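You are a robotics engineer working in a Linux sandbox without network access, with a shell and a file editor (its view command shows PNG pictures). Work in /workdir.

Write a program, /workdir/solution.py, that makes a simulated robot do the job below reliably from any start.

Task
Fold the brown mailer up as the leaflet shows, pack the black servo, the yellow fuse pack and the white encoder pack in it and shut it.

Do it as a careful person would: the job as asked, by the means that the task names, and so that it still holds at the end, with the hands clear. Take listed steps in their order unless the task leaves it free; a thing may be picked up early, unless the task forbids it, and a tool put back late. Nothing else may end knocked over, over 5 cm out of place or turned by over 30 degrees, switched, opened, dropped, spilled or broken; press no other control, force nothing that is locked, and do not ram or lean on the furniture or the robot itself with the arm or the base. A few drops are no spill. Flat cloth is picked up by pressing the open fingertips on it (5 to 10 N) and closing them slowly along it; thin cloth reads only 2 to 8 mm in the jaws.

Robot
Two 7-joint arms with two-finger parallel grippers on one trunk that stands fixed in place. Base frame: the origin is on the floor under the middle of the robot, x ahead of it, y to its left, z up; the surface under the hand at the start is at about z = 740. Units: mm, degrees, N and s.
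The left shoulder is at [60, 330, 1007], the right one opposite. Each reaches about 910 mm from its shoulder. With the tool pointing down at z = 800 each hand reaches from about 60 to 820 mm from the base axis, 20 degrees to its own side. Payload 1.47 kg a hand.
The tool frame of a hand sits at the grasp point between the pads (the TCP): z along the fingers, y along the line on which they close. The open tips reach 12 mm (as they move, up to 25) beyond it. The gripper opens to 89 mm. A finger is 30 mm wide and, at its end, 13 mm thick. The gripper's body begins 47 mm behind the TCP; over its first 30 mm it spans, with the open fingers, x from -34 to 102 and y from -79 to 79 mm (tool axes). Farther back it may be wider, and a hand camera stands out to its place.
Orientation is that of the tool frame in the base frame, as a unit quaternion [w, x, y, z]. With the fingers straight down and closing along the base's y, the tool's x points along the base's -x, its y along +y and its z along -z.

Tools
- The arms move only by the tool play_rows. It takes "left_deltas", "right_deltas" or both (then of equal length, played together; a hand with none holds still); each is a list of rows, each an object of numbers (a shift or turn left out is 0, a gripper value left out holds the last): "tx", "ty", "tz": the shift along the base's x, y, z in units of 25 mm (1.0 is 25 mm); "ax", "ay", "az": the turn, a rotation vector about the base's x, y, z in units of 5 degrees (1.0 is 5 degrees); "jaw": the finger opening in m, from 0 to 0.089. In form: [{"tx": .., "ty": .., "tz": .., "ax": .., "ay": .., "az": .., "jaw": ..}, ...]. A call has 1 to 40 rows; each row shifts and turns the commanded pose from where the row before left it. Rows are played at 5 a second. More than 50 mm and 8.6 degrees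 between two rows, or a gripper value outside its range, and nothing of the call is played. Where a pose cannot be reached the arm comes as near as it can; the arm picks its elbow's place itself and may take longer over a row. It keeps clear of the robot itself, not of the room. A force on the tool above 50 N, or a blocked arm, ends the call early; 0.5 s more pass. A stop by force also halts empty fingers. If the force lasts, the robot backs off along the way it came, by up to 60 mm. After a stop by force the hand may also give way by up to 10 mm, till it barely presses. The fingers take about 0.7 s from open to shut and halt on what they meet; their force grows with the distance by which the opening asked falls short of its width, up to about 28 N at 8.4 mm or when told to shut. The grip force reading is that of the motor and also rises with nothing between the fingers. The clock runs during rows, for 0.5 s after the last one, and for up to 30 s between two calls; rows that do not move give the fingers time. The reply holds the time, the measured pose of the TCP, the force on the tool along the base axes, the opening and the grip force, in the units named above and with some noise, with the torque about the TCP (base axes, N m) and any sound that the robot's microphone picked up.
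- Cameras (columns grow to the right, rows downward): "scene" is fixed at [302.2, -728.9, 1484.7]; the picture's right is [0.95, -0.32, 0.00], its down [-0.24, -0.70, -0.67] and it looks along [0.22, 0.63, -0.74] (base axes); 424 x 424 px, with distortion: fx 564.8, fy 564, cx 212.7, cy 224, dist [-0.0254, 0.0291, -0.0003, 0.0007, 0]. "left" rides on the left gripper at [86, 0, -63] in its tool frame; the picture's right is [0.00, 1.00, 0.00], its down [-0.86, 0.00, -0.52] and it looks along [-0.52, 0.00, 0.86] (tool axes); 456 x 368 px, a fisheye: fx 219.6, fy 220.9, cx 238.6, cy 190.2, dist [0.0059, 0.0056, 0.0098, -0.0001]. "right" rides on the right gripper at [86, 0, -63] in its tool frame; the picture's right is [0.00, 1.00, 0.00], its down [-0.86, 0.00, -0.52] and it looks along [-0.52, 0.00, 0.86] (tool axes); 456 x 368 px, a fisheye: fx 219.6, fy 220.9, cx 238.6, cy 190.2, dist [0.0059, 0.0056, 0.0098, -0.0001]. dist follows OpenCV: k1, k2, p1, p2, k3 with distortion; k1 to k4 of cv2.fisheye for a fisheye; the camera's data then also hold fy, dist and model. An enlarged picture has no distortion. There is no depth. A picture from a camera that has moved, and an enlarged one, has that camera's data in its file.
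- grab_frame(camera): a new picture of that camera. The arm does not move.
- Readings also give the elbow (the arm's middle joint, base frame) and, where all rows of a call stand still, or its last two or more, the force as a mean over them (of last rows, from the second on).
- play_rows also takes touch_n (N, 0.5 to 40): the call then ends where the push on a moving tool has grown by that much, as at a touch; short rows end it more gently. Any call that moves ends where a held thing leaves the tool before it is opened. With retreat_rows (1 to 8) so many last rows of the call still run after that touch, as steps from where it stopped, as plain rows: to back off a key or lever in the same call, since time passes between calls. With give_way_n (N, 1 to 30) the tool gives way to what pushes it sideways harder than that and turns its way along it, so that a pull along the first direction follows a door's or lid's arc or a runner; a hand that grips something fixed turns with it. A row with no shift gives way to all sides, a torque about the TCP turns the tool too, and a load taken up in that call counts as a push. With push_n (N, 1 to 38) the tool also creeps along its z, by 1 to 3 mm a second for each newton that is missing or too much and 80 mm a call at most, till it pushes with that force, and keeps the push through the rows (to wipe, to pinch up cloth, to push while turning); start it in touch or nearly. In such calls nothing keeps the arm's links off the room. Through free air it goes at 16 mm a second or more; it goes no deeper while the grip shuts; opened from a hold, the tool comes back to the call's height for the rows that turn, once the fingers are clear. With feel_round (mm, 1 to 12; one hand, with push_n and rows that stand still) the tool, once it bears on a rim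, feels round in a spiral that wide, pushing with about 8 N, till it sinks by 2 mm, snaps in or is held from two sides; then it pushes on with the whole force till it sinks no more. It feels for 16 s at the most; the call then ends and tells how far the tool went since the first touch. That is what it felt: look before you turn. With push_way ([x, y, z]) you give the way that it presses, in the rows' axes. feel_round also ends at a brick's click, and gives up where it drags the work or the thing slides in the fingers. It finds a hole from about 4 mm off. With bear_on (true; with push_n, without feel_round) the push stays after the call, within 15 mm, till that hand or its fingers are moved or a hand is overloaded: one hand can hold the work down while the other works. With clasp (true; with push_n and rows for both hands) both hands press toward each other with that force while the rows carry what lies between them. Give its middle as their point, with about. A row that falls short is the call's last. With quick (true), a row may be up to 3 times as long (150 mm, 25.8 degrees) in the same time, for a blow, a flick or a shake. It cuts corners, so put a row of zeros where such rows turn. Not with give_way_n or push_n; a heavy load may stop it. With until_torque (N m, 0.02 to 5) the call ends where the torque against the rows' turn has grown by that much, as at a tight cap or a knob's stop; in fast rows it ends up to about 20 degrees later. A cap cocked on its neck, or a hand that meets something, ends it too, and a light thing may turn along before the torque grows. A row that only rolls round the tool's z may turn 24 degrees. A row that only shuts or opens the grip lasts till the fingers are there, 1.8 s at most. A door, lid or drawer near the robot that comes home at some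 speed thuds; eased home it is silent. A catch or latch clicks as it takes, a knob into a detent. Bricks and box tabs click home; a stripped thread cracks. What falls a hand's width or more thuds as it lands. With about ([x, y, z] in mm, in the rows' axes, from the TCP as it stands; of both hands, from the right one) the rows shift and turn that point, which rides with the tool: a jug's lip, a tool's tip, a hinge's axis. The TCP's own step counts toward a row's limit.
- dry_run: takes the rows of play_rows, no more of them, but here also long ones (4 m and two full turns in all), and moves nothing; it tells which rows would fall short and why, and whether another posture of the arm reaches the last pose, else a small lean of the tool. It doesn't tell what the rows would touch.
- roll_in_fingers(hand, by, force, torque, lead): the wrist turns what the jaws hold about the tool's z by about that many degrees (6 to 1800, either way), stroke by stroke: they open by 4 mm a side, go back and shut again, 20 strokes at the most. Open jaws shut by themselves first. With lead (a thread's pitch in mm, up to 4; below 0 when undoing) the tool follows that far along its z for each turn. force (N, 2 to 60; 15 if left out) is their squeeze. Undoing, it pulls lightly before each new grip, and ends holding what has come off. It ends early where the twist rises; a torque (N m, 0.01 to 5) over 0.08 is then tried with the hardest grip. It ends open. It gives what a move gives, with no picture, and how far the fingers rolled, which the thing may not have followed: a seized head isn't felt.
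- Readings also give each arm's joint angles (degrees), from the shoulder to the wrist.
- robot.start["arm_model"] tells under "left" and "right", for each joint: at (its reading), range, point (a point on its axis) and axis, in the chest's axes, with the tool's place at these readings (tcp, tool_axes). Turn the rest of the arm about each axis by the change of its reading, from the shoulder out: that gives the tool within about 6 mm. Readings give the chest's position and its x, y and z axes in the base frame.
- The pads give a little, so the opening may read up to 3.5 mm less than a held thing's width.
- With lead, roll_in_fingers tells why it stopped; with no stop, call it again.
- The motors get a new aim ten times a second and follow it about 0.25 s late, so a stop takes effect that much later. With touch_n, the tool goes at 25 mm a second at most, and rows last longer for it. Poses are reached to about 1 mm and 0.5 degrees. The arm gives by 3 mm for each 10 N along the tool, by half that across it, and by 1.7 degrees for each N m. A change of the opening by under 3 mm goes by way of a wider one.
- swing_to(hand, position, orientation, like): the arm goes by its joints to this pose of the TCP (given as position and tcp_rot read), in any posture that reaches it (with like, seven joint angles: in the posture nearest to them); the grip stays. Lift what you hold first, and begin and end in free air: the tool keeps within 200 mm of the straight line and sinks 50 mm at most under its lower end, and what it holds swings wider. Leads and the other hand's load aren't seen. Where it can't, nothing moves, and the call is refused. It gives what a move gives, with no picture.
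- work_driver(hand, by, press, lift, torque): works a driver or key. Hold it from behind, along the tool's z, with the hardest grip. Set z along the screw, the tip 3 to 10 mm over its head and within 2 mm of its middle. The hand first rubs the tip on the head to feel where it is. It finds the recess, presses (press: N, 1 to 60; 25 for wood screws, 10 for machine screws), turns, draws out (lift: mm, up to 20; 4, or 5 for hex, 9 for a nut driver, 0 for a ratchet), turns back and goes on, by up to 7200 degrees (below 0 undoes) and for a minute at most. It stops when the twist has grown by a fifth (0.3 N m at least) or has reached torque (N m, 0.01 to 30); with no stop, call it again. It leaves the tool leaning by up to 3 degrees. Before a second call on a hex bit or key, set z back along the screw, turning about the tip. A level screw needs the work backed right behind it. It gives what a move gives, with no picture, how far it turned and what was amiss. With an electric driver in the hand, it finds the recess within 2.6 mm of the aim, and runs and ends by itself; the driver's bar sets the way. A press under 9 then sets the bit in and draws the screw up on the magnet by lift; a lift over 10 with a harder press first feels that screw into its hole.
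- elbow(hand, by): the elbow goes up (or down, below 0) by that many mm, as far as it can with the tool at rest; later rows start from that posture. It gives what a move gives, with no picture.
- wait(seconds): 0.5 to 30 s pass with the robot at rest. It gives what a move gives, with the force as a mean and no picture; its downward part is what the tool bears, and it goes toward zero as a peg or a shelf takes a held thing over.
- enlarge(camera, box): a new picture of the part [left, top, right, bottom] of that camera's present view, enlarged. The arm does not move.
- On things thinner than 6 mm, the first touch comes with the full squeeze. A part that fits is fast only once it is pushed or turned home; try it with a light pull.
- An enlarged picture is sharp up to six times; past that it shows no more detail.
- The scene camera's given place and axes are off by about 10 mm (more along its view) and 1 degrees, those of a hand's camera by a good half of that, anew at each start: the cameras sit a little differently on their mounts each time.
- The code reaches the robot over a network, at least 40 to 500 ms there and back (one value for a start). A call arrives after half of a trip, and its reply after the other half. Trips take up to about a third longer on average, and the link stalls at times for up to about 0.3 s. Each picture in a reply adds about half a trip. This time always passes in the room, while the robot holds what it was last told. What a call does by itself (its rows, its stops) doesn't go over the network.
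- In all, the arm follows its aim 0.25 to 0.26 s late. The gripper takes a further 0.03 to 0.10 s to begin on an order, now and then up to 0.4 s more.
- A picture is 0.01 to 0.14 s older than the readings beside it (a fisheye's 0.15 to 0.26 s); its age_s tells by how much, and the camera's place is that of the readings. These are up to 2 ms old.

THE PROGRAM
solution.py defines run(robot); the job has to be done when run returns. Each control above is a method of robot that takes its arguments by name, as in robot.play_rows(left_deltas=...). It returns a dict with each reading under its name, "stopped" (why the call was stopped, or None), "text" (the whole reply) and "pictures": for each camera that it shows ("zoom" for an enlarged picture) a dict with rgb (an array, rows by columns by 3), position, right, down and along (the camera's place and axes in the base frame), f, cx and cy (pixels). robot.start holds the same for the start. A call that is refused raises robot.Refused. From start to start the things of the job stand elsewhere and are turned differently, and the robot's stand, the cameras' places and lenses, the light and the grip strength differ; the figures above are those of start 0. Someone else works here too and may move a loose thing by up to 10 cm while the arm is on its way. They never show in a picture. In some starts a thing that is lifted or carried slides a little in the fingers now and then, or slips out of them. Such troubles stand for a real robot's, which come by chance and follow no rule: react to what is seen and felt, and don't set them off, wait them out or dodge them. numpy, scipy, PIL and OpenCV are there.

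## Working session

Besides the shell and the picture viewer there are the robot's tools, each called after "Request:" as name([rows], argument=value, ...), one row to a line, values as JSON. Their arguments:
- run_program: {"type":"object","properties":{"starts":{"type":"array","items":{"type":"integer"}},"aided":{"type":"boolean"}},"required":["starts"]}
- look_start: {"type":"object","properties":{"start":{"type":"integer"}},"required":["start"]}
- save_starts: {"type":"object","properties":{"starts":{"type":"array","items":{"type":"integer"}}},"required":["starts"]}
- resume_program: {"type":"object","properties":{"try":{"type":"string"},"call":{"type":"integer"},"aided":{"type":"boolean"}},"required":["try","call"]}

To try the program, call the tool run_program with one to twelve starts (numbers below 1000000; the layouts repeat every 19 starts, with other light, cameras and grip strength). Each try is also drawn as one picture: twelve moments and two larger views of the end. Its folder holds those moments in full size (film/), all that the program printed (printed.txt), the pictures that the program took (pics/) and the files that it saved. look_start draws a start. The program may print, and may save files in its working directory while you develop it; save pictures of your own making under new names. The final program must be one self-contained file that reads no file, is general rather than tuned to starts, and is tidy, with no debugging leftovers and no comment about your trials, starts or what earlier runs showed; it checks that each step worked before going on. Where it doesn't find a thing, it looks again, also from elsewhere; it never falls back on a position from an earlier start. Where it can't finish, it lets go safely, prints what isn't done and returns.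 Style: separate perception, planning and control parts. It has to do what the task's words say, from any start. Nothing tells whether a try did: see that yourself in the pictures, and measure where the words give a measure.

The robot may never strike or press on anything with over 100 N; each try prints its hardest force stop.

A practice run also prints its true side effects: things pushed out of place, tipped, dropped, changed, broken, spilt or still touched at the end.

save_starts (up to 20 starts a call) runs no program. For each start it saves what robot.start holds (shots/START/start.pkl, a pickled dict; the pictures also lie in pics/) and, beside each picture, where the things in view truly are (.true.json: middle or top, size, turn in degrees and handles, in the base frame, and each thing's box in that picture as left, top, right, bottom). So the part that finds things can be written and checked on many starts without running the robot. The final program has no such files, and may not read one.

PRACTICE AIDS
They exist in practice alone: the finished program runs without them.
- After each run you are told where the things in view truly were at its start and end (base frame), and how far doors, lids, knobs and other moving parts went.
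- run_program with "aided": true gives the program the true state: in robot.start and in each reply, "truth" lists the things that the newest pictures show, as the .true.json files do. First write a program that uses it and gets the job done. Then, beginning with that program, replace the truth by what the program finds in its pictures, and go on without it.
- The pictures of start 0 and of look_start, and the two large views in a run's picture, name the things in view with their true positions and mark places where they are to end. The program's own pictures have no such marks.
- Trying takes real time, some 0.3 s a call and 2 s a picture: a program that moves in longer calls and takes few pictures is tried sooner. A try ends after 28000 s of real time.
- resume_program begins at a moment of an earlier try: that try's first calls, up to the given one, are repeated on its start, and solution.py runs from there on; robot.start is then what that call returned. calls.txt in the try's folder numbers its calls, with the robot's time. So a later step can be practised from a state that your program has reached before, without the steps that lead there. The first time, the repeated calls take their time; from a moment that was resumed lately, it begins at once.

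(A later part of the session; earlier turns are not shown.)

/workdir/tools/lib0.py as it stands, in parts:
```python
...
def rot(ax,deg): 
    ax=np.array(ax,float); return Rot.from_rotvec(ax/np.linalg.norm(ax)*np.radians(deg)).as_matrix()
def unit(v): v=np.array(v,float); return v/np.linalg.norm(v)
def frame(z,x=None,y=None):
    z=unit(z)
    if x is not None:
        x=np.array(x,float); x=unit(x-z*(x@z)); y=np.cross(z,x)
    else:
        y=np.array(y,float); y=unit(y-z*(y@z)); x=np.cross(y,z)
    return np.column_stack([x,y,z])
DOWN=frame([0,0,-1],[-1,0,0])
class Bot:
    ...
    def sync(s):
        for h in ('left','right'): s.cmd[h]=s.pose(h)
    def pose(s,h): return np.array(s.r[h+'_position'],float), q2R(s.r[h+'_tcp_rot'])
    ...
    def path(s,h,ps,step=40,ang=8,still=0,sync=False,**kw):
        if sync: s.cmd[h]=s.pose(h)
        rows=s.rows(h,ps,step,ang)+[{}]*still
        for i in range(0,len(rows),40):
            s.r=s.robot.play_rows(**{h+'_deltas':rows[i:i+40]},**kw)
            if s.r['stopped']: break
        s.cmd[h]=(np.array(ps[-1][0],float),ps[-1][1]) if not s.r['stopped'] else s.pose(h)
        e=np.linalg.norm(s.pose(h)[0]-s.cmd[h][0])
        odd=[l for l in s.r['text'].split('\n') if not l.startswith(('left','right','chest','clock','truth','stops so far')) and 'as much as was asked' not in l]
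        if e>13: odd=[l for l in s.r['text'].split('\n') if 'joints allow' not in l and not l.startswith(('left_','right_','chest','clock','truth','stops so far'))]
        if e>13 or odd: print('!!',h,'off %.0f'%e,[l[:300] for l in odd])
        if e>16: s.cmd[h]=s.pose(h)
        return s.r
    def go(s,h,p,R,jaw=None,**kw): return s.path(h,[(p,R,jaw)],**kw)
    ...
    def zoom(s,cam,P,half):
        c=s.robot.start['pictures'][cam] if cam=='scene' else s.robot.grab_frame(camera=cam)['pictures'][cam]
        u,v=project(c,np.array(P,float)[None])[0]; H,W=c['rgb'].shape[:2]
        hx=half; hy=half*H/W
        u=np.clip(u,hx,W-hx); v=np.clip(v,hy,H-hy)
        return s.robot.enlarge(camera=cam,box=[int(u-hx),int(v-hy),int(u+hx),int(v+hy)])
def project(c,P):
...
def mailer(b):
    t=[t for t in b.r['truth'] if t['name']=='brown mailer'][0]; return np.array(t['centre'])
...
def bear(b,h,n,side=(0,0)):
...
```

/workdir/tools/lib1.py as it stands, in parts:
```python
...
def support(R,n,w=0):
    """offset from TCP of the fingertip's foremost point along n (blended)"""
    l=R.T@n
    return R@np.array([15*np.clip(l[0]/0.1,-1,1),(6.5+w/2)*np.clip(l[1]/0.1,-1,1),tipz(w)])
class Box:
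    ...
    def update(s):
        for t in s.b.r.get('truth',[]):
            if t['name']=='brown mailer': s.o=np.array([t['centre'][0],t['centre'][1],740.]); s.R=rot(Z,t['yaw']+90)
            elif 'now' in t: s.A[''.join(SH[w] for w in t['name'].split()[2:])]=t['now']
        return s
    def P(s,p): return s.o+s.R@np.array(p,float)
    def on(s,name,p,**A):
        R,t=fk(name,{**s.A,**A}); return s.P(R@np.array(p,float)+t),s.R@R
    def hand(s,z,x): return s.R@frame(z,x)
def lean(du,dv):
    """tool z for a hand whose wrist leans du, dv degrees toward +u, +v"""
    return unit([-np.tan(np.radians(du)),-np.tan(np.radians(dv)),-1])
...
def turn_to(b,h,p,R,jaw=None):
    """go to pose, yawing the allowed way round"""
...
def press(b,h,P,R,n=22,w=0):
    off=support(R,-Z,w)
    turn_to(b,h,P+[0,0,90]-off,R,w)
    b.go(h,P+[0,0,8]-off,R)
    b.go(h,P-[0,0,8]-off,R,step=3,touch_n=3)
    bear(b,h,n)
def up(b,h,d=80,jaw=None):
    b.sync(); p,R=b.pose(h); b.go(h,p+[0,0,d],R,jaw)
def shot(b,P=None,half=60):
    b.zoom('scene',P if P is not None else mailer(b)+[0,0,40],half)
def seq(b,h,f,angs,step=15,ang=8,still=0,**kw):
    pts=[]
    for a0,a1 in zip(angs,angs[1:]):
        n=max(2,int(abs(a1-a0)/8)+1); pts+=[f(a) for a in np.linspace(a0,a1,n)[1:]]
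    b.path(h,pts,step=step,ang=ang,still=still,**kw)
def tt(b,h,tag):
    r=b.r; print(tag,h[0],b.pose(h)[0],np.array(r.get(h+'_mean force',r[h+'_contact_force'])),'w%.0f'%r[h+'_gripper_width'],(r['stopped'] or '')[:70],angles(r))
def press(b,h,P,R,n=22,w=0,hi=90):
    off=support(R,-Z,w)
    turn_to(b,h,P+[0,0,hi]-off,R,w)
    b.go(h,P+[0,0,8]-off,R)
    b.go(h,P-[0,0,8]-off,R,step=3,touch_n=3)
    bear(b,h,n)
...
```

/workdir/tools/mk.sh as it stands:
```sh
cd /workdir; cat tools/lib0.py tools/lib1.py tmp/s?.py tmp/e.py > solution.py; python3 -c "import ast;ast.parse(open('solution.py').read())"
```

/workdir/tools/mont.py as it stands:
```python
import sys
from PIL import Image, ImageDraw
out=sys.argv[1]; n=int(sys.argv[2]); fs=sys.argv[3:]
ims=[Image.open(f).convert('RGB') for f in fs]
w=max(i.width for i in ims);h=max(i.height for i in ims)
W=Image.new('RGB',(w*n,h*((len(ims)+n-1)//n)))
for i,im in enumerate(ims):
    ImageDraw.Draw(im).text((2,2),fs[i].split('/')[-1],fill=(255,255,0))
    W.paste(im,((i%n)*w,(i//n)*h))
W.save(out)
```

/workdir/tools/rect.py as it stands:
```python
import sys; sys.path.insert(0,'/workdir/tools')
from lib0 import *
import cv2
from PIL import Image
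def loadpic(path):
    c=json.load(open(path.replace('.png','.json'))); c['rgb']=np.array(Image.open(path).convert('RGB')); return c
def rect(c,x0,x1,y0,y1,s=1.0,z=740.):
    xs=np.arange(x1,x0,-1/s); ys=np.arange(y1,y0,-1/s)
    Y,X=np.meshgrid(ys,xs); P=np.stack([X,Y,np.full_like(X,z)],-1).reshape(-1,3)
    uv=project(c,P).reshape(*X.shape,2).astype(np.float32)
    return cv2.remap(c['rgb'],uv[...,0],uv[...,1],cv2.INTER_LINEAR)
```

```bash
cd /workdir; python3 - <<'E'
import re
s=open('tools/lib0.py').read()
s=s.replace("""            if s.r['stopped']: break
        s.cmd""","""            if s.r['stopped']: break
        if s.r['stopped'] and 'held thing left' in s.r['stopped'] and not kw:
            s.cmd[h]=s.pose(h); print('   (held thing left)',h,s.r['stopped'][:22])
            if len(ps)==1: return s.path(h,ps,step,ang,still)
        s.cmd""")
open('tools/lib0.py','w').write(s)
s=open('tools/lib1.py').read()
s=s.replace("b.sync(); p,R=b.pose(h); b.go(h,p+[0,0,d],R,jaw)","b.cmd[h]=b.pose(h); p,R=b.pose(h); b.go(h,p+[0,0,d],R,jaw); b.cmd[h]=b.pose(h)")
open('tools/lib1.py','w').write(s)
E
cat > tmp/s2.py <<'E'
def stage2(b,B):
    b.robot.grab_frame(camera='left'); B.update()
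    t=[t for t in b.r['truth'] if t['name']=='brown mailer'][0]; tilt=t['tilt']
    B.o=B.o-B.R@X*56*(1-np.cos(np.radians(tilt)))
    def f(a,dz=0):
        R=B.hand(lean(a-48,12),-X); r=86
        return B.P([56-r*np.cos(np.radians(a)),25,3+dz+r*np.sin(np.radians(a))])-support(R,-Z,50)*[1,0,1],R
    p,R=f(tilt+10); b.go('left',b.cmd['left'][0]+[0,0,60],b.cmd['left'][1],50); b.go('left',p+[0,0,30],R,50)
    seq(b,'left',f,[tilt+10,6]); b.go('left',*f(0,-6),step=3,touch_n=3); bear(b,'left',16); tt(b,'left','down'); B.update()
    def g(a):
        R=B.hand(lean(0,-45),-Y); p,Q=B.on('bw',[56+200,-52,0],bw=a); n=Q[:,2]
        if a<90: # side edge on the finger
            e=Q[:,0]; d=R[:,2]; m=unit(np.cross(e,d)); m*=np.sign(m@n)
            return B.on('bw',[56+200,-75,0],bw=a)[0]+d*30-support(R,m),R
        return p-support(R,n),R
    a0=tilt
    p,R=g(a0-8); turn_to(b,'right',p-R[:,2]*60,R,0); b.go('right',p,R)
    seq(b,'right',g,[a0-8,90],step=25,still=3); tt(b,'right',90); tt(b,'left',90)
    for k in range(6):
        seq(b,'right',g,[90 if k==0 else 60,134],step=45,still=3); tt(b,'right',134)
        seq(b,'right',g,[134,60],step=45,still=3); tt(b,'right','rel')
    shot(b,half=110)
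E
cat > tmp/e.py <<'E'
def run(robot):
    b=Bot(robot); B=Box(b)
    stage2(b,B)
E
sh tools/mk.sh; tail -3 runs/025_start9/calls.txt
```

```text
33 63.5 s play_rows
34 65.9 s play_rows
35 66.0 s enlarge
```

Request:
resume_program(try="025_start9", call=34, aided=true)

```text
start 9: the program crashed; ended at 129 s after 24 calls; force stops 0; side effects: mailer is still touched; picture: runs/026_start9/film.png
truly, at the start (base frame, mm): brown mailer middle [539.0, -54.0, 741.0], turned -90.0 degrees; black servo middle [510.0, 264.0, 750.0], turned 41.0 degrees; brown mailer inside top [543.0, -54.0, 743.0], turned -90.0 degrees; yellow fuse pack middle [620.0, 228.0, 748.0], turned 67.0 degrees; white encoder pack middle [613.0, -462.0, 749.0], turned -114.0 degrees; brown mailer left front ear middle [452.0, 56.0, 741.0], turned to -0.0 degrees (shut 90.0, open 0.0); brown mailer left inner wall middle [538.0, 135.0, 741.0], turned to 0.0 degrees (shut 90.0, open 0.0); brown mailer left wall top middle [538.0, 101.0, 741.0], turned to 0.0 degrees (shut 90.0, open 0.0); brown mailer left outer wall middle [538.0, 66.0, 741.0], turned to -0.0 degrees (shut 90.0, open 0.0); brown mailer right front ear middle [453.0, -164.0, 741.0], turned to -0.0 degrees (shut 90.0, open 0.0); brown mailer right outer wall middle [539.0, -174.0, 741.0], turned to -0.0 degrees (shut 90.0, open 0.0); brown mailer right wall top middle [539.0, -209.0, 741.0], turned to 0.0 degrees (shut 90.0, open 0.0); brown mailer front wall middle [451.0, -54.0, 741.0], turned to 0.0 degrees (shut 90.0, open 0.0); brown mailer right inner wall middle [540.0, -243.0, 741.0], turned to 0.0 degrees (shut 90.0, open 0.0); brown mailer left back ear middle [625.0, 57.0, 741.0], turned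 to 0.0 degrees (shut 90.0, open 0.0); brown mailer right back ear middle [626.0, -163.0, 741.0], turned to 0.0 degrees (shut 90.0, open 0.0)
truly, at the end (base frame, mm): brown mailer middle [465.0, -34.0, 741.0], turned -93.0 degrees; black servo middle [510.0, 264.0, 750.0], turned 41.0 degrees; brown mailer inside top [469.0, -35.0, 743.0], turned -93.0 degrees; yellow fuse pack middle [620.0, 228.0, 748.0], turned 67.0 degrees; white encoder pack middle [613.0, -462.0, 749.0], turned -114.0 degrees; brown mailer front wall middle [377.0, -30.0, 742.0], turned to 1.1 degrees (shut 90.0, open 0.0); brown mailer left outer wall middle [471.0, 85.0, 742.0], turned to 0.1 degrees (shut 90.0, open 0.0); brown mailer tuck flap middle [584.0, -40.0, 932.0], turned to 1.5 degrees (shut 90.0, open 0.0); brown mailer left front ear middle [384.0, 80.0, 742.0], turned to 0.0 degrees (shut 90.0, open 0.0); brown mailer right lid wing middle [554.0, -139.0, 854.0], turned to 0.3 degrees (shut 90.0, open 0.0); brown mailer back wall middle [532.0, -38.0, 771.0], turned to 70.6 degrees (shut 90.0, open 0.0); brown mailer lid middle [559.0, -39.0, 853.0], turned to 1.2 degrees (shut 90.0, open 0.0); brown mailer left back ear middle [537.0, 72.0, 770.0], turned to 0.1 degrees (shut 90.0, open 0.0); brown mailer left wall top middle [472.0, 120.0, 742.0], turned to -0.0 degrees (shut 90.0, open 0.0); brown mailer left inner wall middle [474.0, 154.0, 742.0], turned to -0.0 degrees (shut 90.0, open 0.0); brown mailer left lid wing middle [564.0, 61.0, 853.0], turned to 0.1 degrees (shut 90.0, open 0.0)
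truly, parts that move: brown mailer left front ear turns from 90 (shut) to 0 (open) degrees: -0 at the start, -0 to -0 on the way, 0 at the end; brown mailer left inner wall turns from 90 (shut) to 0 (open) degrees: 0 at the start, 0 to 0 on the way, -0 at the end; brown mailer left wall top turns from 90 (shut) to 0 (open) degrees: 0 at the start, 0 to 0 on the way, -0 at the end; brown mailer left outer wall turns from 90 (shut) to 0 (open) degrees: -0 at the start, -0 to 1.1 on the way, 0.1 at the end; brown mailer right front ear turns from 90 (shut) to 0 (open) degrees: -0 at the start, -0 to -0 on the way, 0 at the end; brown mailer right outer wall turns from 90 (shut) to 0 (open) degrees: -0 at the start, -0 to 2 on the way, 0.3 at the end; brown mailer right wall top turns from 90 (shut) to 0 (open) degrees: 0 at the start, 0 to 0 on the way, -0 at the end; brown mailer front wall turns from 90 (shut) to 0 (open) degrees: 0 at the start, 0 to 5.3 on the way, 1.1 at the end
down l [440.5  11.7 768.6] [ 2.   4.2 14.9] w51  M471,-25,741/-91.0/0 bw=24 fw=1
90 r [533.3 -95.8 958.2] [ 0.7 -0.6  0.1] w0  M468,-31,741/-92.0/0 bw=85 fw=1 lid=8 tuck=2
90 l [440.7  11.3 763.9] [ 1.8  4.6 16. ] w51  M468,-31,741/-92.0/0 bw=85 fw=1 lid=8 tuck=2
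134 r [395.7 -81.9 915.7] [2.9 1.6 3.1] w0  M466,-33,741/-92.0/0 bw=126 fw=1 lid=8 tuck=5
rel r [ 632.5 -109.2  898.1] [ 0.5 -0.   0.1] w0  M466,-33,741/-92.0/0 bw=60 fw=1 lid=1 tuck=2
134 r [394.5 -82.2 915.6] [2.7 0.4 2.5] w0  M465,-34,741/-93.0/0 bw=127 fw=1 lid=7 tuck=5
rel r [ 633.3 -109.5  898.4] [0.3 0.2 0.1] w0  M465,-34,741/-93.0/0 bw=64 fw=1 lid=1 tuck=2
134 r [395.8 -82.9 914.8] [4.7 0.9 2.2] w0  M465,-34,741/-93.0/0 bw=127 fw=1 lid=7 tuck=5
rel r [ 631.8 -109.8  898.8] [ 0.1  0.1 -0. ] w0  M465,-34,741/-93.0/0 bw=67 fw=1 lid=1 tuck=2
134 r [395.1 -83.1 915.5] [4.  1.2 1.9] w0  M465,-34,741/-93.0/0 bw=127 fw=1 lid=6 tuck=5
rel r [ 631.9 -109.   898.8] [ 0.3  0.1 -0. ] w0  M465,-34,741/-93.0/0 bw=69 fw=1 lid=1 tuck=2
134 r [395.4 -83.5 915.3] [3.5 0.6 2. ] w0  M465,-34,741/-93.0/0 bw=128 fw=1 lid=6 tuck=5
rel r [ 632.3 -109.5  899.2] [ 0.5  0.1 -0.2] w0  M465,-34,741/-93.0/0 bw=70 fw=1 lid=1 tuck=2
134 r [394.9 -82.6 915.9] [3.  1.1 1.8] w0  M465,-34,741/-93.0/0 bw=128 fw=1 lid=6 tuck=5
rel r [ 632.  -109.9  898.3] [ 0.5 -0.1 -0.2] w0  M465,-34,741/-93.0/0 bw=71 fw=1 lid=1 tuck=2
Traceback (most recent call last):
  File "solution.py", line 217, in run
    stage2(b,B)
    ~~~~~~^^^^^
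  File "solution.py", line 214, in stage2
    shot(b,half=110)
    ~~~~^^^^^^^^^^^^
  File "solution.py", line 150, in shot
    b.zoom('scene',P if P is not None else mailer(b)+[0,0,40],half)
    ~~~~~~^^^^^^^^^^^^^^^^^^^^^^^^^^^^^^^^^^^^^^^^^^^^^^^^^^^^^^^^^
  File "solution.py", line 56, in zoom
    c=s.robot.start['pictures'][cam] if cam=='scene' else s.robot.grab_frame(camera=cam)['pictures'][cam]
      ~~~~~~~~~~~~~~~~~~~~~~~~~^^^^^
KeyError: 'scene'
```

```bash
cd /workdir; python3 - <<'E'
s=open('tools/lib1.py').read()
s=s.replace("    b.zoom('scene',P if P is not None else mailer(b)+[0,0,40],half)","    b.robot.enlarge(camera='scene',box=[247-half,250-half,247+half,250+half])")
open('tools/lib1.py','w').write(s)
E
cat > tmp/s3.py <<'E'
def stage3(b,B):
    p,R=b.pose('right'); b.go('right',p-R[:,2]*90,R)
    up(b,'left',25); b.go('left',B.P([-150,50,70]),B.hand(lean(-30,10),-X),40); b.cmd['left']=b.pose('left')
    b.robot.grab_frame(camera='left'); B.update()
    Rr=B.hand(lean(0,-10),-Y)
    b.go('right',B.P([40,-230,200]),Rr); b.go('right',B.P([15,-50,130]),Rr)
    press(b,'right',B.P([18,-45,3]),Rr,hi=60); B.update(); tt(b,'right','hold')
    def f(a):
        R=B.hand(lean(np.interp(a,[0,90,140],[-30,-30,-25]),np.interp(a,[30,90],[5,20])),-X); p,Q=B.on('fw',[-119 if a<58 else -105,35,0],fw=a)
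        return p+(R[:,2]*14 if a<58 else 0)-support(R,Q[:,2] if a>58 else B.R@X),R
    p,R=f(0); b.go('left',p+[-25,0,30],R,0); b.go('left',p+[-25,0,-3],R); b.go('left',p+[-3,0,-3],R)
    for k in range(4):
        seq(b,'left',f,[0 if k==0 else 68,138],step=15,still=3); tt(b,'left',138)
        seq(b,'left',f,[138,68],step=15,still=3); tt(b,'left','rel')
    p,R=f(68); b.go('left',p+[-20,0,60],R)
    up(b,'right',100)
    shot(b,half=70)
E
cat > tmp/e.py <<'E'
def run(robot):
    b=Bot(robot); B=Box(b)
    stage3(b,B)
E
sh tools/mk.sh; tail -3 runs/026_start9/calls.txt
```

```text
56 122.1 s play_rows
57 125.3 s play_rows
58 128.6 s play_rows
```

Request:
resume_program(try="026_start9", call=58, aided=true)

```text
start 9: the program ran to its end; ended at 176 s after 27 calls; force stops 1, the hardest at 50 N; side effects: none; picture: runs/027_start9/film.png
truly, at the start (base frame, mm): brown mailer middle [539.0, -54.0, 741.0], turned -90.0 degrees; black servo middle [510.0, 264.0, 750.0], turned 41.0 degrees; brown mailer inside top [543.0, -54.0, 743.0], turned -90.0 degrees; yellow fuse pack middle [620.0, 228.0, 748.0], turned 67.0 degrees; white encoder pack middle [613.0, -462.0, 749.0], turned -114.0 degrees; brown mailer left front ear middle [452.0, 56.0, 741.0], turned to -0.0 degrees (shut 90.0, open 0.0); brown mailer left inner wall middle [538.0, 135.0, 741.0], turned to 0.0 degrees (shut 90.0, open 0.0); brown mailer left wall top middle [538.0, 101.0, 741.0], turned to 0.0 degrees (shut 90.0, open 0.0); brown mailer left outer wall middle [538.0, 66.0, 741.0], turned to -0.0 degrees (shut 90.0, open 0.0); brown mailer right front ear middle [453.0, -164.0, 741.0], turned to -0.0 degrees (shut 90.0, open 0.0); brown mailer right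 outer wall middle [539.0, -174.0, 741.0], turned to -0.0 degrees (shut 90.0, open 0.0); brown mailer right wall top middle [539.0, -209.0, 741.0], turned to 0.0 degrees (shut 90.0, open 0.0); brown mailer front wall middle [451.0, -54.0, 741.0], turned to 0.0 degrees (shut 90.0, open 0.0); brown mailer right inner wall middle [540.0, -243.0, 741.0], turned to 0.0 degrees (shut 90.0, open 0.0); brown mailer left back ear middle [625.0, 57.0, 741.0], turned to 0.0 degrees (shut 90.0, open 0.0); brown mailer right back ear middle [626.0, -163.0, 741.0], turned to 0.0 degrees (shut 90.0, open 0.0)
truly, at the end (base frame, mm): brown mailer middle [526.0, -49.0, 741.0], turned -117.0 degrees; black servo middle [510.0, 264.0, 750.0], turned 41.0 degrees; brown mailer inside top [530.0, -51.0, 743.0], turned -117.0 degrees; yellow fuse pack middle [620.0, 228.0, 748.0], turned 67.0 degrees; white encoder pack middle [613.0, -462.0, 749.0], turned -114.0 degrees; brown mailer front wall middle [458.0, -15.0, 765.0], turned to 49.6 degrees (shut 90.0, open 0.0); brown mailer right front ear middle [409.0, -114.0, 764.0], turned to 0.0 degrees (shut 90.0, open 0.0); brown mailer lid middle [623.0, -98.0, 848.0], turned to 0.3 degrees (shut 90.0, open 0.0); brown mailer back wall middle [589.0, -81.0, 770.0], turned to 63.9 degrees (shut 90.0, open 0.0); brown mailer right lid wing middle [578.0, -187.0, 848.0], turned to 0.3 degrees (shut 90.0, open 0.0); brown mailer right outer wall middle [473.0, -157.0, 742.0], turned to 0.0 degrees (shut 90.0, open 0.0); brown mailer right back ear middle [539.0, -179.0, 769.0], turned to 0.4 degrees (shut 90.0, open 0.0); brown mailer right wall top middle [457.0, -188.0, 742.0], turned to -0.0 degrees (shut 90.0, open 0.0); brown mailer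 left front ear middle [508.0, 83.0, 764.0], turned to 0.0 degrees (shut 90.0, open 0.0); brown mailer tuck flap middle [655.0, -114.0, 922.0], turned to 1.4 degrees (shut 90.0, open 0.0); brown mailer left lid wing middle [668.0, -8.0, 848.0], turned to 0.1 degrees (shut 90.0, open 0.0)
truly, parts that move: brown mailer left front ear turns from 90 (shut) to 0 (open) degrees: -0 at the start, -0 to -0 on the way, 0 at the end; brown mailer left inner wall turns from 90 (shut) to 0 (open) degrees: 0 at the start, 0 to 0 on the way, -0 at the end; brown mailer left wall top turns from 90 (shut) to 0 (open) degrees: 0 at the start, 0 to 0 on the way, -0 at the end; brown mailer left outer wall turns from 90 (shut) to 0 (open) degrees: -0 at the start, -0 to 1.1 on the way, 0 at the end; brown mailer right front ear turns from 90 (shut) to 0 (open) degrees: -0 at the start, -0 to -0 on the way, 0 at the end; brown mailer right outer wall turns from 90 (shut) to 0 (open) degrees: -0 at the start, -0 to 1.1 on the way, 0 at the end; brown mailer right wall top turns from 90 (shut) to 0 (open) degrees: 0 at the start, 0 to 0 on the way, -0 at the end; brown mailer front wall turns from 90 (shut) to 0 (open) degrees: 0 at the start, 0 to 89.8 on the way, 49.6 at the end
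   (held thing left) left stopped in row 1 (left
hold r [481.6 -69.1 769. ] [-0.9 -0.1 22.3] w0  M465,-35,741/-93.0/0 bw=70 fw=1 lid=1
!! left off 0 ['stopped in row 18 (right hand): the force on the tool passed its limit at 50 N (the readings are from after the stop); the commanded pose is now the measured one']
138 l [415.4   1.4 798.1] [-1.7  0.5  0.6] w0 stopped in row 18 (right hand): the force on the tool passed its limit M492,-37,742/-102.0/0 bw=66 fw=90
rel l [367.2  14.4 798.2] [-0.2 -0.1 -0. ] w0  M499,-38,741/-105.0/0 bw=66 fw=58
138 l [422.6   1.3 793.2] [-0.9  0.4 -0.5] w0  M508,-40,741/-108.0/0 bw=65 fw=76
rel l [367.   14.4 798.3] [-0.1  0.   0.1] w0  M508,-40,741/-109.0/0 bw=65 fw=58
138 l [423.5  -1.7 803. ] [-6.7  1.9 16.3] w0  M513,-42,741/-111.0/0 bw=65 fw=73
rel l [366.9  14.7 799.2] [ 0.1  0.2 -0.2] w0  M514,-41,741/-111.0/0 bw=65 fw=58
138 l [423.3   1.9 794.9] [-3.   3.   4.6] w0  M527,-50,741/-117.0/0 bw=64 fw=49
rel l [366.9  14.2 798.3] [-0.1 -0.1 -0.1] w0  M526,-49,741/-117.0/0 bw=64 fw=50
```

```bash
cd /workdir; sed -n '59,75p' runs/027_start9/calls.txt; grep -n -i "stop" runs/023_start9/calls.txt runs/027_start9/calls.txt | cut -c1-200; ls runs/027_start9/film; python3 tools/mont.py tmp/a.png 3 runs/027_start9/film/0[2-7]*
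```

```text
59 130.3 s play_rows
60 131.3 s play_rows
61 132.1 s play_rows
62 133.5 s play_rows
63 133.6 s grab_frame
64 135.4 s play_rows
65 137.0 s play_rows
66 137.9 s play_rows
67 139.0 s play_rows
68 140.5 s play_rows
69 142.9 s play_rows
70 144.7 s play_rows
71 146.5 s play_rows
72 147.5 s play_rows
73 148.3 s play_rows
74 149.2 s play_rows
75 153.3 s play_rows
00_65s.png
01_70s.png
02_82s.png
03_91s.png
04_103s.png
05_109s.png
06_123s.png
07_130s.png
08_147s.png
09_156s.png
10_174s.png
11_176s.png
```

View /workdir/tmp/a.png

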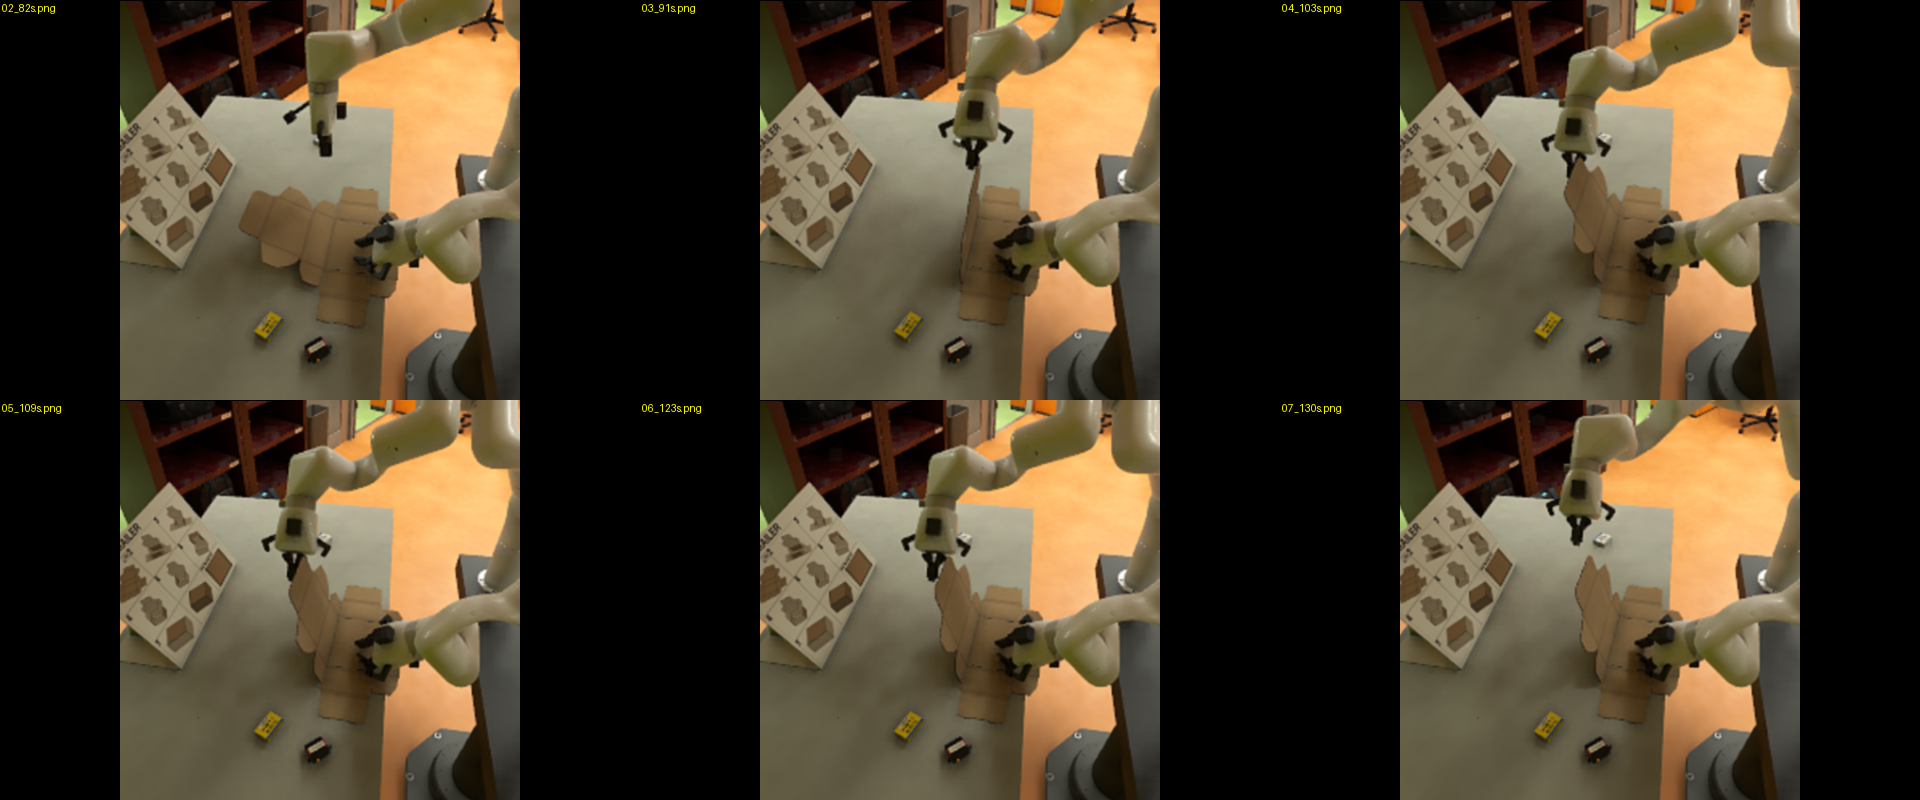

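```bash
cd /workdir; cat > tmp/e.py <<'E'
def run(robot):
    b=Bot(robot); c=robot.start['pictures']['scene']
    al,dn,rt=[np.array(c[k]) for k in ('along','down','right')]
    b.go('left',[250,420,1000],DOWN)
    P=np.array([560,-170,900.]); al=unit(P+[0,0,80]-np.array(c['position']))
    out=[]
    for x,ws in ((al,(0,30,60,89)),(np.cross(al,Z),(0,))):
        R=frame(np.cross(np.cross(al,-Z),al),x)
        for w in ws:
            turn_to(b,'right',P,R,w); b.go('right',P,R,w,still=5)
            p,Q=b.pose('right'); u,v=project(c,(p-Q[:,2]*105)[None])[0]
            robot.enlarge(camera='scene',box=[int(u-85),int(v-85),int(u+85),int(v+85)]); out.append((p,Q,w)); print(p,b.r['right_joint angles'])
    pickle.dump(out,open('poses.pkl','wb'))
E
sh tools/mk.sh
```

```text
(no output)
```

Request:
run_program(starts=[9])

```text
start 9: the program ran to its end; ended at 31 s after 16 calls; force stops 0; side effects: none; picture: runs/028_start9/film.png
truly, at the start (base frame, mm): brown mailer middle [539.0, -54.0, 741.0], turned -90.0 degrees; black servo middle [510.0, 264.0, 750.0], turned 41.0 degrees; brown mailer inside top [543.0, -54.0, 743.0], turned -90.0 degrees; yellow fuse pack middle [620.0, 228.0, 748.0], turned 67.0 degrees; white encoder pack middle [613.0, -462.0, 749.0], turned -114.0 degrees; brown mailer left front ear middle [452.0, 56.0, 741.0], turned to -0.0 degrees (shut 90.0, open 0.0); brown mailer left inner wall middle [538.0, 135.0, 741.0], turned to 0.0 degrees (shut 90.0, open 0.0); brown mailer left wall top middle [538.0, 101.0, 741.0], turned to 0.0 degrees (shut 90.0, open 0.0); brown mailer left outer wall middle [538.0, 66.0, 741.0], turned to -0.0 degrees (shut 90.0, open 0.0); brown mailer right front ear middle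 [453.0, -164.0, 741.0], turned to -0.0 degrees (shut 90.0, open 0.0); brown mailer right outer wall middle [539.0, -174.0, 741.0], turned to -0.0 degrees (shut 90.0, open 0.0); brown mailer right wall top middle [539.0, -209.0, 741.0], turned to 0.0 degrees (shut 90.0, open 0.0); brown mailer front wall middle [451.0, -54.0, 741.0], turned to 0.0 degrees (shut 90.0, open 0.0); brown mailer right inner wall middle [540.0, -243.0, 741.0], turned to 0.0 degrees (shut 90.0, open 0.0); brown mailer left back ear middle [625.0, 57.0, 741.0], turned to 0.0 degrees (shut 90.0, open 0.0); brown mailer right back ear middle [626.0, -163.0, 741.0], turned to 0.0 degrees (shut 90.0, open 0.0)
truly, at the end (base frame, mm): brown mailer middle [539.0, -54.0, 741.0], turned -90.0 degrees; black servo middle [510.0, 264.0, 750.0], turned 41.0 degrees; brown mailer inside top [543.0, -54.0, 743.0], turned -90.0 degrees; yellow fuse pack middle [620.0, 228.0, 748.0], turned 67.0 degrees; white encoder pack middle [613.0, -462.0, 749.0], turned -114.0 degrees; brown mailer right outer wall middle [539.0, -174.0, 741.0], turned to -0.0 degrees (shut 90.0, open 0.0); brown mailer right wall top middle [539.0, -209.0, 741.0], turned to 0.0 degrees (shut 90.0, open 0.0); brown mailer right back ear middle [626.0, -163.0, 741.0], turned to 0.0 degrees (shut 90.0, open 0.0); brown mailer right inner wall middle [540.0, -243.0, 741.0], turned to 0.0 degrees (shut 90.0, open 0.0); brown mailer right front ear middle [453.0, -164.0, 741.0], turned to -0.0 degrees (shut 90.0, open 0.0); brown mailer back wall middle [627.0, -53.0, 741.0], turned to -0.0 degrees (shut 90.0, open 0.0); brown mailer right lid wing middle [714.0, -153.0, 741.0], turned to 0.0 degrees (shut 90.0, open 0.0); brown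 mailer front wall middle [451.0, -54.0, 741.0], turned to 0.0 degrees (shut 90.0, open 0.0); brown mailer lid middle [713.0, -53.0, 741.0], turned to -0.0 degrees (shut 90.0, open 0.0); brown mailer left back ear middle [625.0, 57.0, 741.0], turned to 0.0 degrees (shut 90.0, open 0.0); brown mailer left outer wall middle [538.0, 66.0, 741.0], turned to -0.0 degrees (shut 90.0, open 0.0)
truly, parts that move: brown mailer left front ear turns from 90 (shut) to 0 (open) degrees: -0 at the start, -0 to -0 on the way, -0 at the end; brown mailer left inner wall turns from 90 (shut) to 0 (open) degrees: 0 at the start, 0 to 0 on the way, 0 at the end; brown mailer left wall top turns from 90 (shut) to 0 (open) degrees: 0 at the start, 0 to 0 on the way, 0 at the end; brown mailer left outer wall turns from 90 (shut) to 0 (open) degrees: -0 at the start, -0 to -0 on the way, -0 at the end; brown mailer right front ear turns from 90 (shut) to 0 (open) degrees: -0 at the start, -0 to -0 on the way, -0 at the end; brown mailer right outer wall turns from 90 (shut) to 0 (open) degrees: -0 at the start, -0 to -0 on the way, -0 at the end; brown mailer right wall top turns from 90 (shut) to 0 (open) degrees: 0 at the start, 0 to 0 on the way, 0 at the end; brown mailer front wall turns from 90 (shut) to 0 (open) degrees: 0 at the start, 0 to 0 on the way, 0 at the end
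[ 562.1 -170.   900.3] [47.3, 23.7, -48.2, 109.5, 54.6, 71.6, 55.6]
[ 562.1 -170.   900.3] [47.3, 23.7, -48.2, 109.5, 54.5, 71.6, 55.6]
[ 562.1 -170.   900.3] [47.3, 23.7, -48.2, 109.5, 54.5, 71.6, 55.6]
[ 562.1 -170.   900.3] [47.3, 23.7, -48.2, 109.5, 54.5, 71.6, 55.6]
[ 561.6 -169.9  899.9] [-56.3, 39.7, 71.7, 113.5, -4.8, 50.9, -175.5]
```

```bash
cd /workdir; cat > tmp/g.py <<'E'
import sys; sys.path.insert(0,'/workdir/tools')
from rect import *
import glob
P=pickle.load(open('runs/028_start9/poses.pkl','rb')); fs=sorted(glob.glob('runs/028_start9/pics/*zoom.png'))
out=[]
for i,((p,R,w),f) in enumerate(zip(P,fs)):
    c=loadpic(f); s=2.0
    a=np.arange(-110,110,1/s); z=np.arange(-250,50,1/s); A,Zz=np.meshgrid(a,z)
    ax=R[:,1] if i<4 else R[:,0]
    W=p+A[...,None]*ax+Zz[...,None]*R[:,2]
    uv=project(c,W.reshape(-1,3)).reshape(*A.shape,2).astype(np.float32)
    im=cv2.remap(c['rgb'],uv[...,0],uv[...,1],cv2.INTER_LINEAR); im=(255*(im/255.)**0.6).astype(np.uint8)
    for k in range(-100,110,20): cv2.line(im,(int((k+110)*s),0),(int((k+110)*s),599),(0,255,255) if k else (255,0,0),1) if k%40==0 else None
    for k in range(-240,50,20):
        cv2.line(im,(0,int((k+250)*s)),(440,int((k+250)*s)),(0,255,255) if k else (255,0,0),1) if k%40==0 else None
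        cv2.putText(im,str(k),(0,int((k+250)*s)),0,0.35,(255,255,0))
    out.append(im)
Image.fromarray(np.hstack([out[0],out[1],out[3],out[4]])).save('tmp/a.png')
E
python3 tmp/g.py
```

```text
(no output)
```

View /workdir/tmp/a.png

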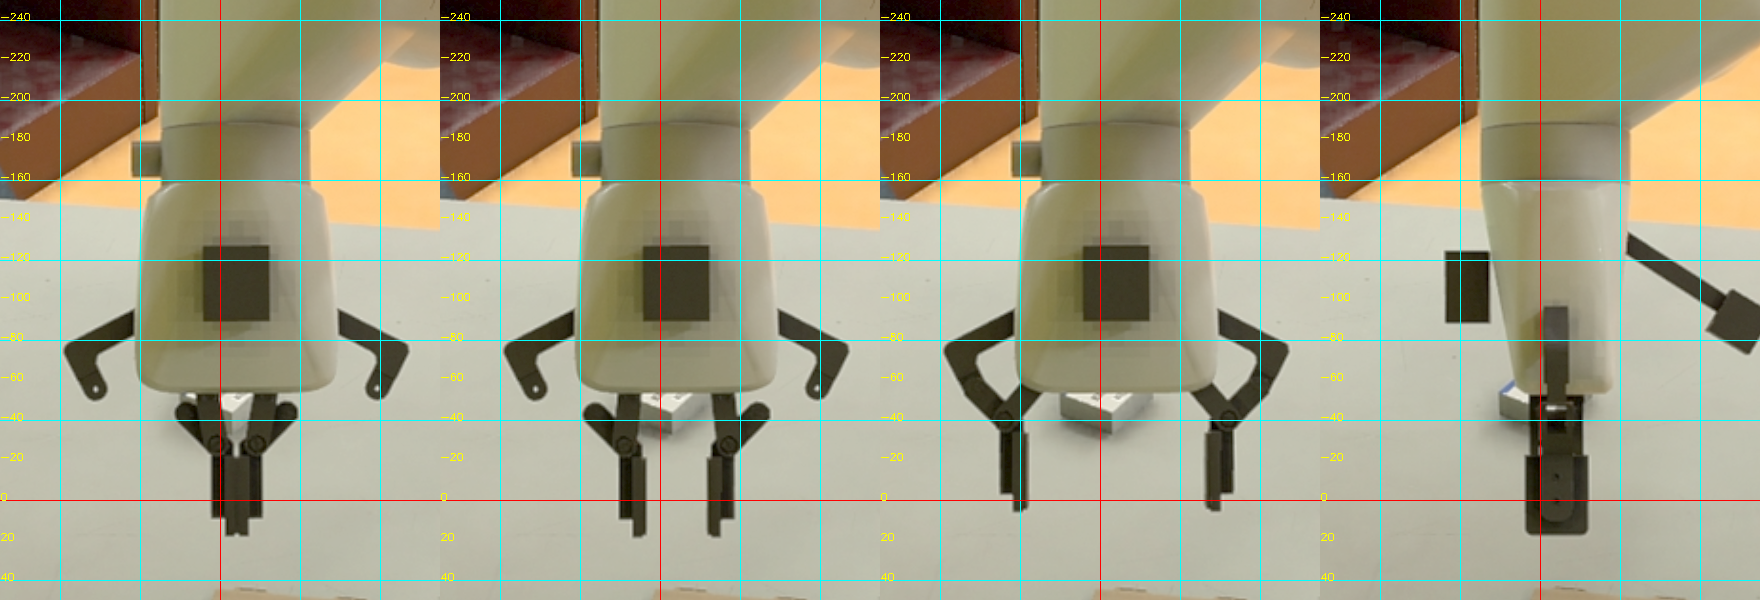

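```bash
cd /workdir; cat > tmp/g.py <<'E'
import sys; sys.path.insert(0,'/workdir/tools')
from rect import *
c=loadpic('runs/002_start7/pics/011_zoom.png'); print(c['position'],c['f'])
ims=[]
for f,(u0,u1,v0,v1) in (('012',(-130,130,-230,230)),('015',(50,300,-230,230))):
    c=loadpic(f'runs/002_start7/pics/{f}_zoom.png'); s=3
    us=np.arange(u1,u0,-1/s); vs=np.arange(v1,v0,-1/s); V,U=np.meshgrid(vs,us)
    R=rot([0,0,1],-12.0); P=np.array([554,-49,742.7])+U[...,None]*R[:,0]+V[...,None]*R[:,1]
    uv=project(c,P.reshape(-1,3)).reshape(*U.shape,2).astype(np.float32)
    im=cv2.remap(c['rgb'],uv[...,0],uv[...,1],cv2.INTER_CUBIC); im=np.clip(im*1.7,0,255).astype(np.uint8)
    for k in range(-220,221,20):
        for j in range(-120,300,20):
            if u0<j<u1: cv2.circle(im,(int((v1-k)*s),int((u1-j)*s)),1,(0,255,255),-1)
        cv2.putText(im,str(k),(int((v1-k)*s)-10,10),0,0.35,(255,255,0))
    for j in range(-120,300,20): cv2.putText(im,str(j),(0,int((u1-j)*s)+3),0,0.35,(255,255,0))
    ims.append(im)
Image.fromarray(np.vstack(ims[::-1])).save('tmp/a.png')
E
python3 tmp/g.py
```

```text
[343.7, -58.3, 1767.4] 906.9
```

View /workdir/tmp/a.png

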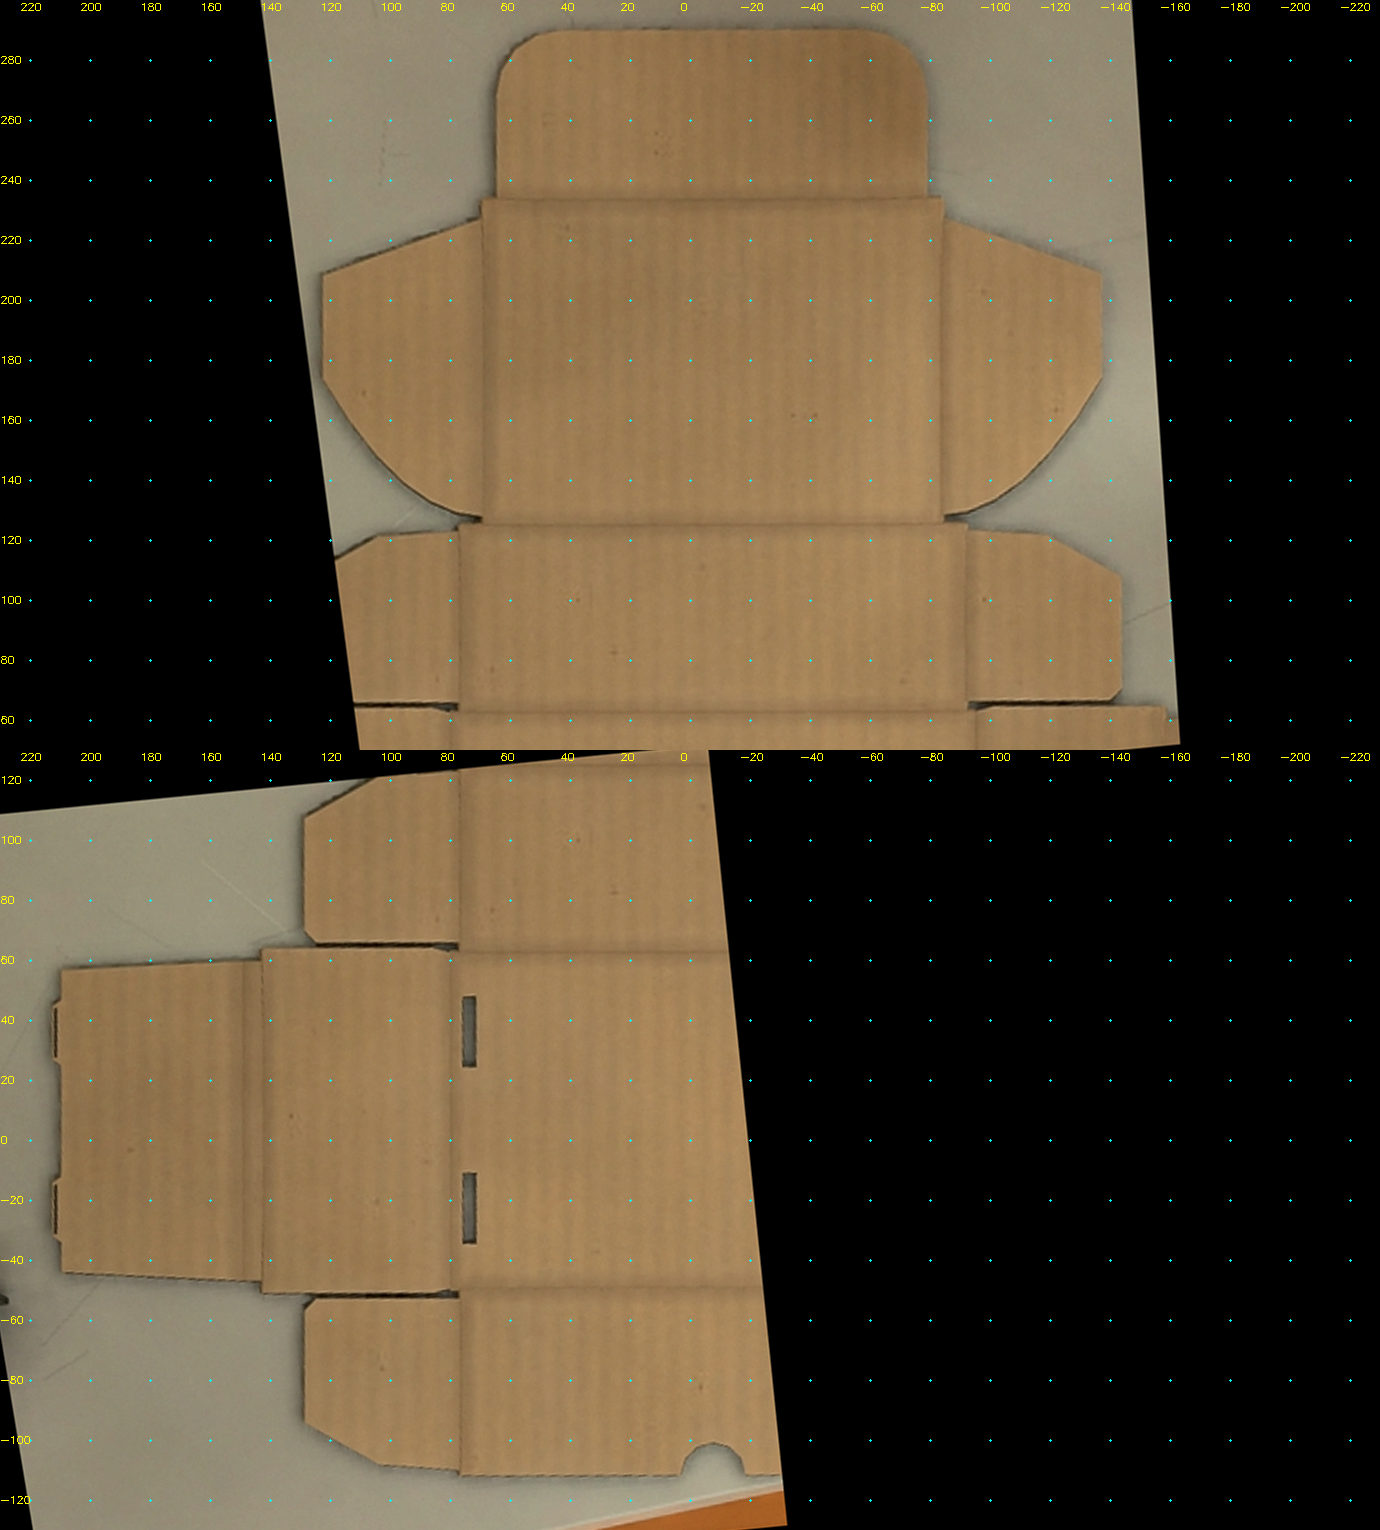

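```bash
cd /workdir; cat > tmp/s2.py <<'E'
def tiltfix(b,B):
    B.update(); tilt=[t for t in b.r['truth'] if t['name']=='brown mailer'][0]['tilt']
    B.o=B.o-B.R@X*56*(1-np.cos(np.radians(tilt))); return tilt
def stage2(b,B):
    tilt=tiltfix(b,B); b.cmd['left']=b.pose('left'); b.cmd['right']=b.pose('right')
    b.go('left',B.P([-170,0,60]),B.hand(lean(-30,0),-X),40)
    R=B.hand(lean(10,0),X); off=support(R,-Z,50)*[1,0,1]
    b.go('right',B.P([35,0,70])-off,R,50); b.go('right',B.P([32,0,6])-off,R); b.go('right',B.P([32,0,-4])-off,R,step=3,touch_n=3); bear(b,'right',16); B.update(); tt(b,'right','down')
    def f(a):
        R=B.hand(lean(np.interp(a,[0,60,120],[-30,-30,-45]),0),-X); p,Q=B.on('fw',[-119 if a<58 else -107,0,0],fw=a)
        return p+(R[:,2]*13 if a<58 else 0)-support(R,Q[:,2] if a>58 else B.R@X,0),R
    p,R=f(0); b.go('left',p+[-25,0,30],R,40); b.go('left',p+[-25,0,-3],R); b.go('left',p+[-3,0,-3],R)
    for k in range(4):
        seq(b,'left',f,[0 if k==0 else 68,146],step=15,still=3); tt(b,'left',146)
        seq(b,'left',f,[146,68],step=15,still=3); tt(b,'left','rel')
    p,R=f(68); b.go('left',p+[-20,0,80],R)
    up(b,'right',90)
def flaphold(b,B,h):
    s=1 if h=='left' else -1
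    R=B.hand(lean(0,15*s),Y*s); off=support(R,-Z,70)*[0,1,1]; P=B.P([0,172*s,3])
    turn_to(b,h,P+[0,0,130]-off,R,70); b.go(h,P+[0,0,8]-off,R); b.go(h,P-[0,0,8]-off,R,step=3,touch_n=3); bear(b,h,15); B.update(); tt(b,h,'flaphold')
def stage3(b,B):
    b.go('right',B.P([100,-230,200]),b.pose('right')[1],0)
    b.go('left',B.P([-100,200,170]),DOWN); b.robot.grab_frame(camera='right'); b.r=b.robot.wait(seconds=0.5); tt(b,'left','free')
    if tiltfix(b,B)>3: print('TILTED')
    flaphold(b,B,'left')
    def g(a):
        R=B.hand(lean(0,-45),-Y); p,Q=B.on('bw',[56+200,-50,0],bw=a); n=Q[:,2]
        if a<90: # side edge on the finger
            e=Q[:,0]; d=R[:,2]; m=unit(np.cross(e,d)); m*=np.sign(m@n)
            return B.on('bw',[56+200,-72,0],bw=a)[0]+d*30-support(R,m),R
        return p-support(R,n),R
    a0=24
    p,R=g(a0-6); turn_to(b,'right',p-R[:,2]*60,R,0); b.go('right',p,R)
    seq(b,'right',g,[a0-6,90],step=25,still=3); tt(b,'right',90)
    for k in range(4):
        seq(b,'right',g,[90 if k==0 else 65,151],step=45,still=3); tt(b,'right',151)
        if k==0: b.r=b.robot.wait(seconds=10)
        seq(b,'right',g,[151,65],step=45,still=3); tt(b,'right','rel')
    p,R=g(65); b.go('right',p-R[:,2]*70,R)
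E
cat > tmp/s3.py <<'E'
def ears(b,B,h):
    s=1 if h=='left' else -1; S='L' if s>0 else 'R'
    B.update()
    R=B.hand(-Z,-X)
    def f(a):
        p,Q=B.on(S+'fe',[-56-22,s*(85+40),0],fw=90,**{S+'fe':a}); return p-support(R,Q[:,2]),R
    b.go(h,B.P([-60,s*230,170]),b.cmd[h][1]); turn_to(b,h,f(-25)[0]+[0,0,90],R,0); b.go(h,*f(-25))
    for k in range(2):
        seq(b,h,f,[-25 if k==0 else 60,172],step=12,still=3); tt(b,h,'fe')
        seq(b,h,f,[172,60],step=15,still=3); tt(b,h,'rel')
    b.go(h,f(60)[0]+[0,0,60],R)
    R=B.hand(unit([0.45,-0.45*s,-0.77]),[-1,s,0])
    def g(a):
        p,Q=B.on(S+'be',[56+24,s*(85+38),0],bw=90,**{S+'be':a})
        if a<45:
            d=R[:,2]; m=B.R@unit([-1,-s,0]); return B.on(S+'be',[56+38,s*137,0],bw=90,**{S+'be':a})[0]+d*20-support(R,m),R
        return p-support(R,Q[:,2]),R
    p=g(-15)[0]; b.go(h,p-R[:,2]*60,R); b.go(h,p,R)
    for k in range(2):
        seq(b,h,g,[-15 if k==0 else 60,172],step=12,still=3); tt(b,h,'be')
        seq(b,h,g,[172,60],step=15,still=3); tt(b,h,'rel')
    b.go(h,g(60)[0]-R[:,2]*80,R)
E
cat > tmp/e.py <<'E'
def run(robot):
    b=Bot(robot); B=Box(b)
    stage2(b,B); stage3(b,B); shot(b,half=75)
    ears(b,B,'right'); shot(b,half=75)
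E
sh tools/mk.sh
```

```text
(no output)
```

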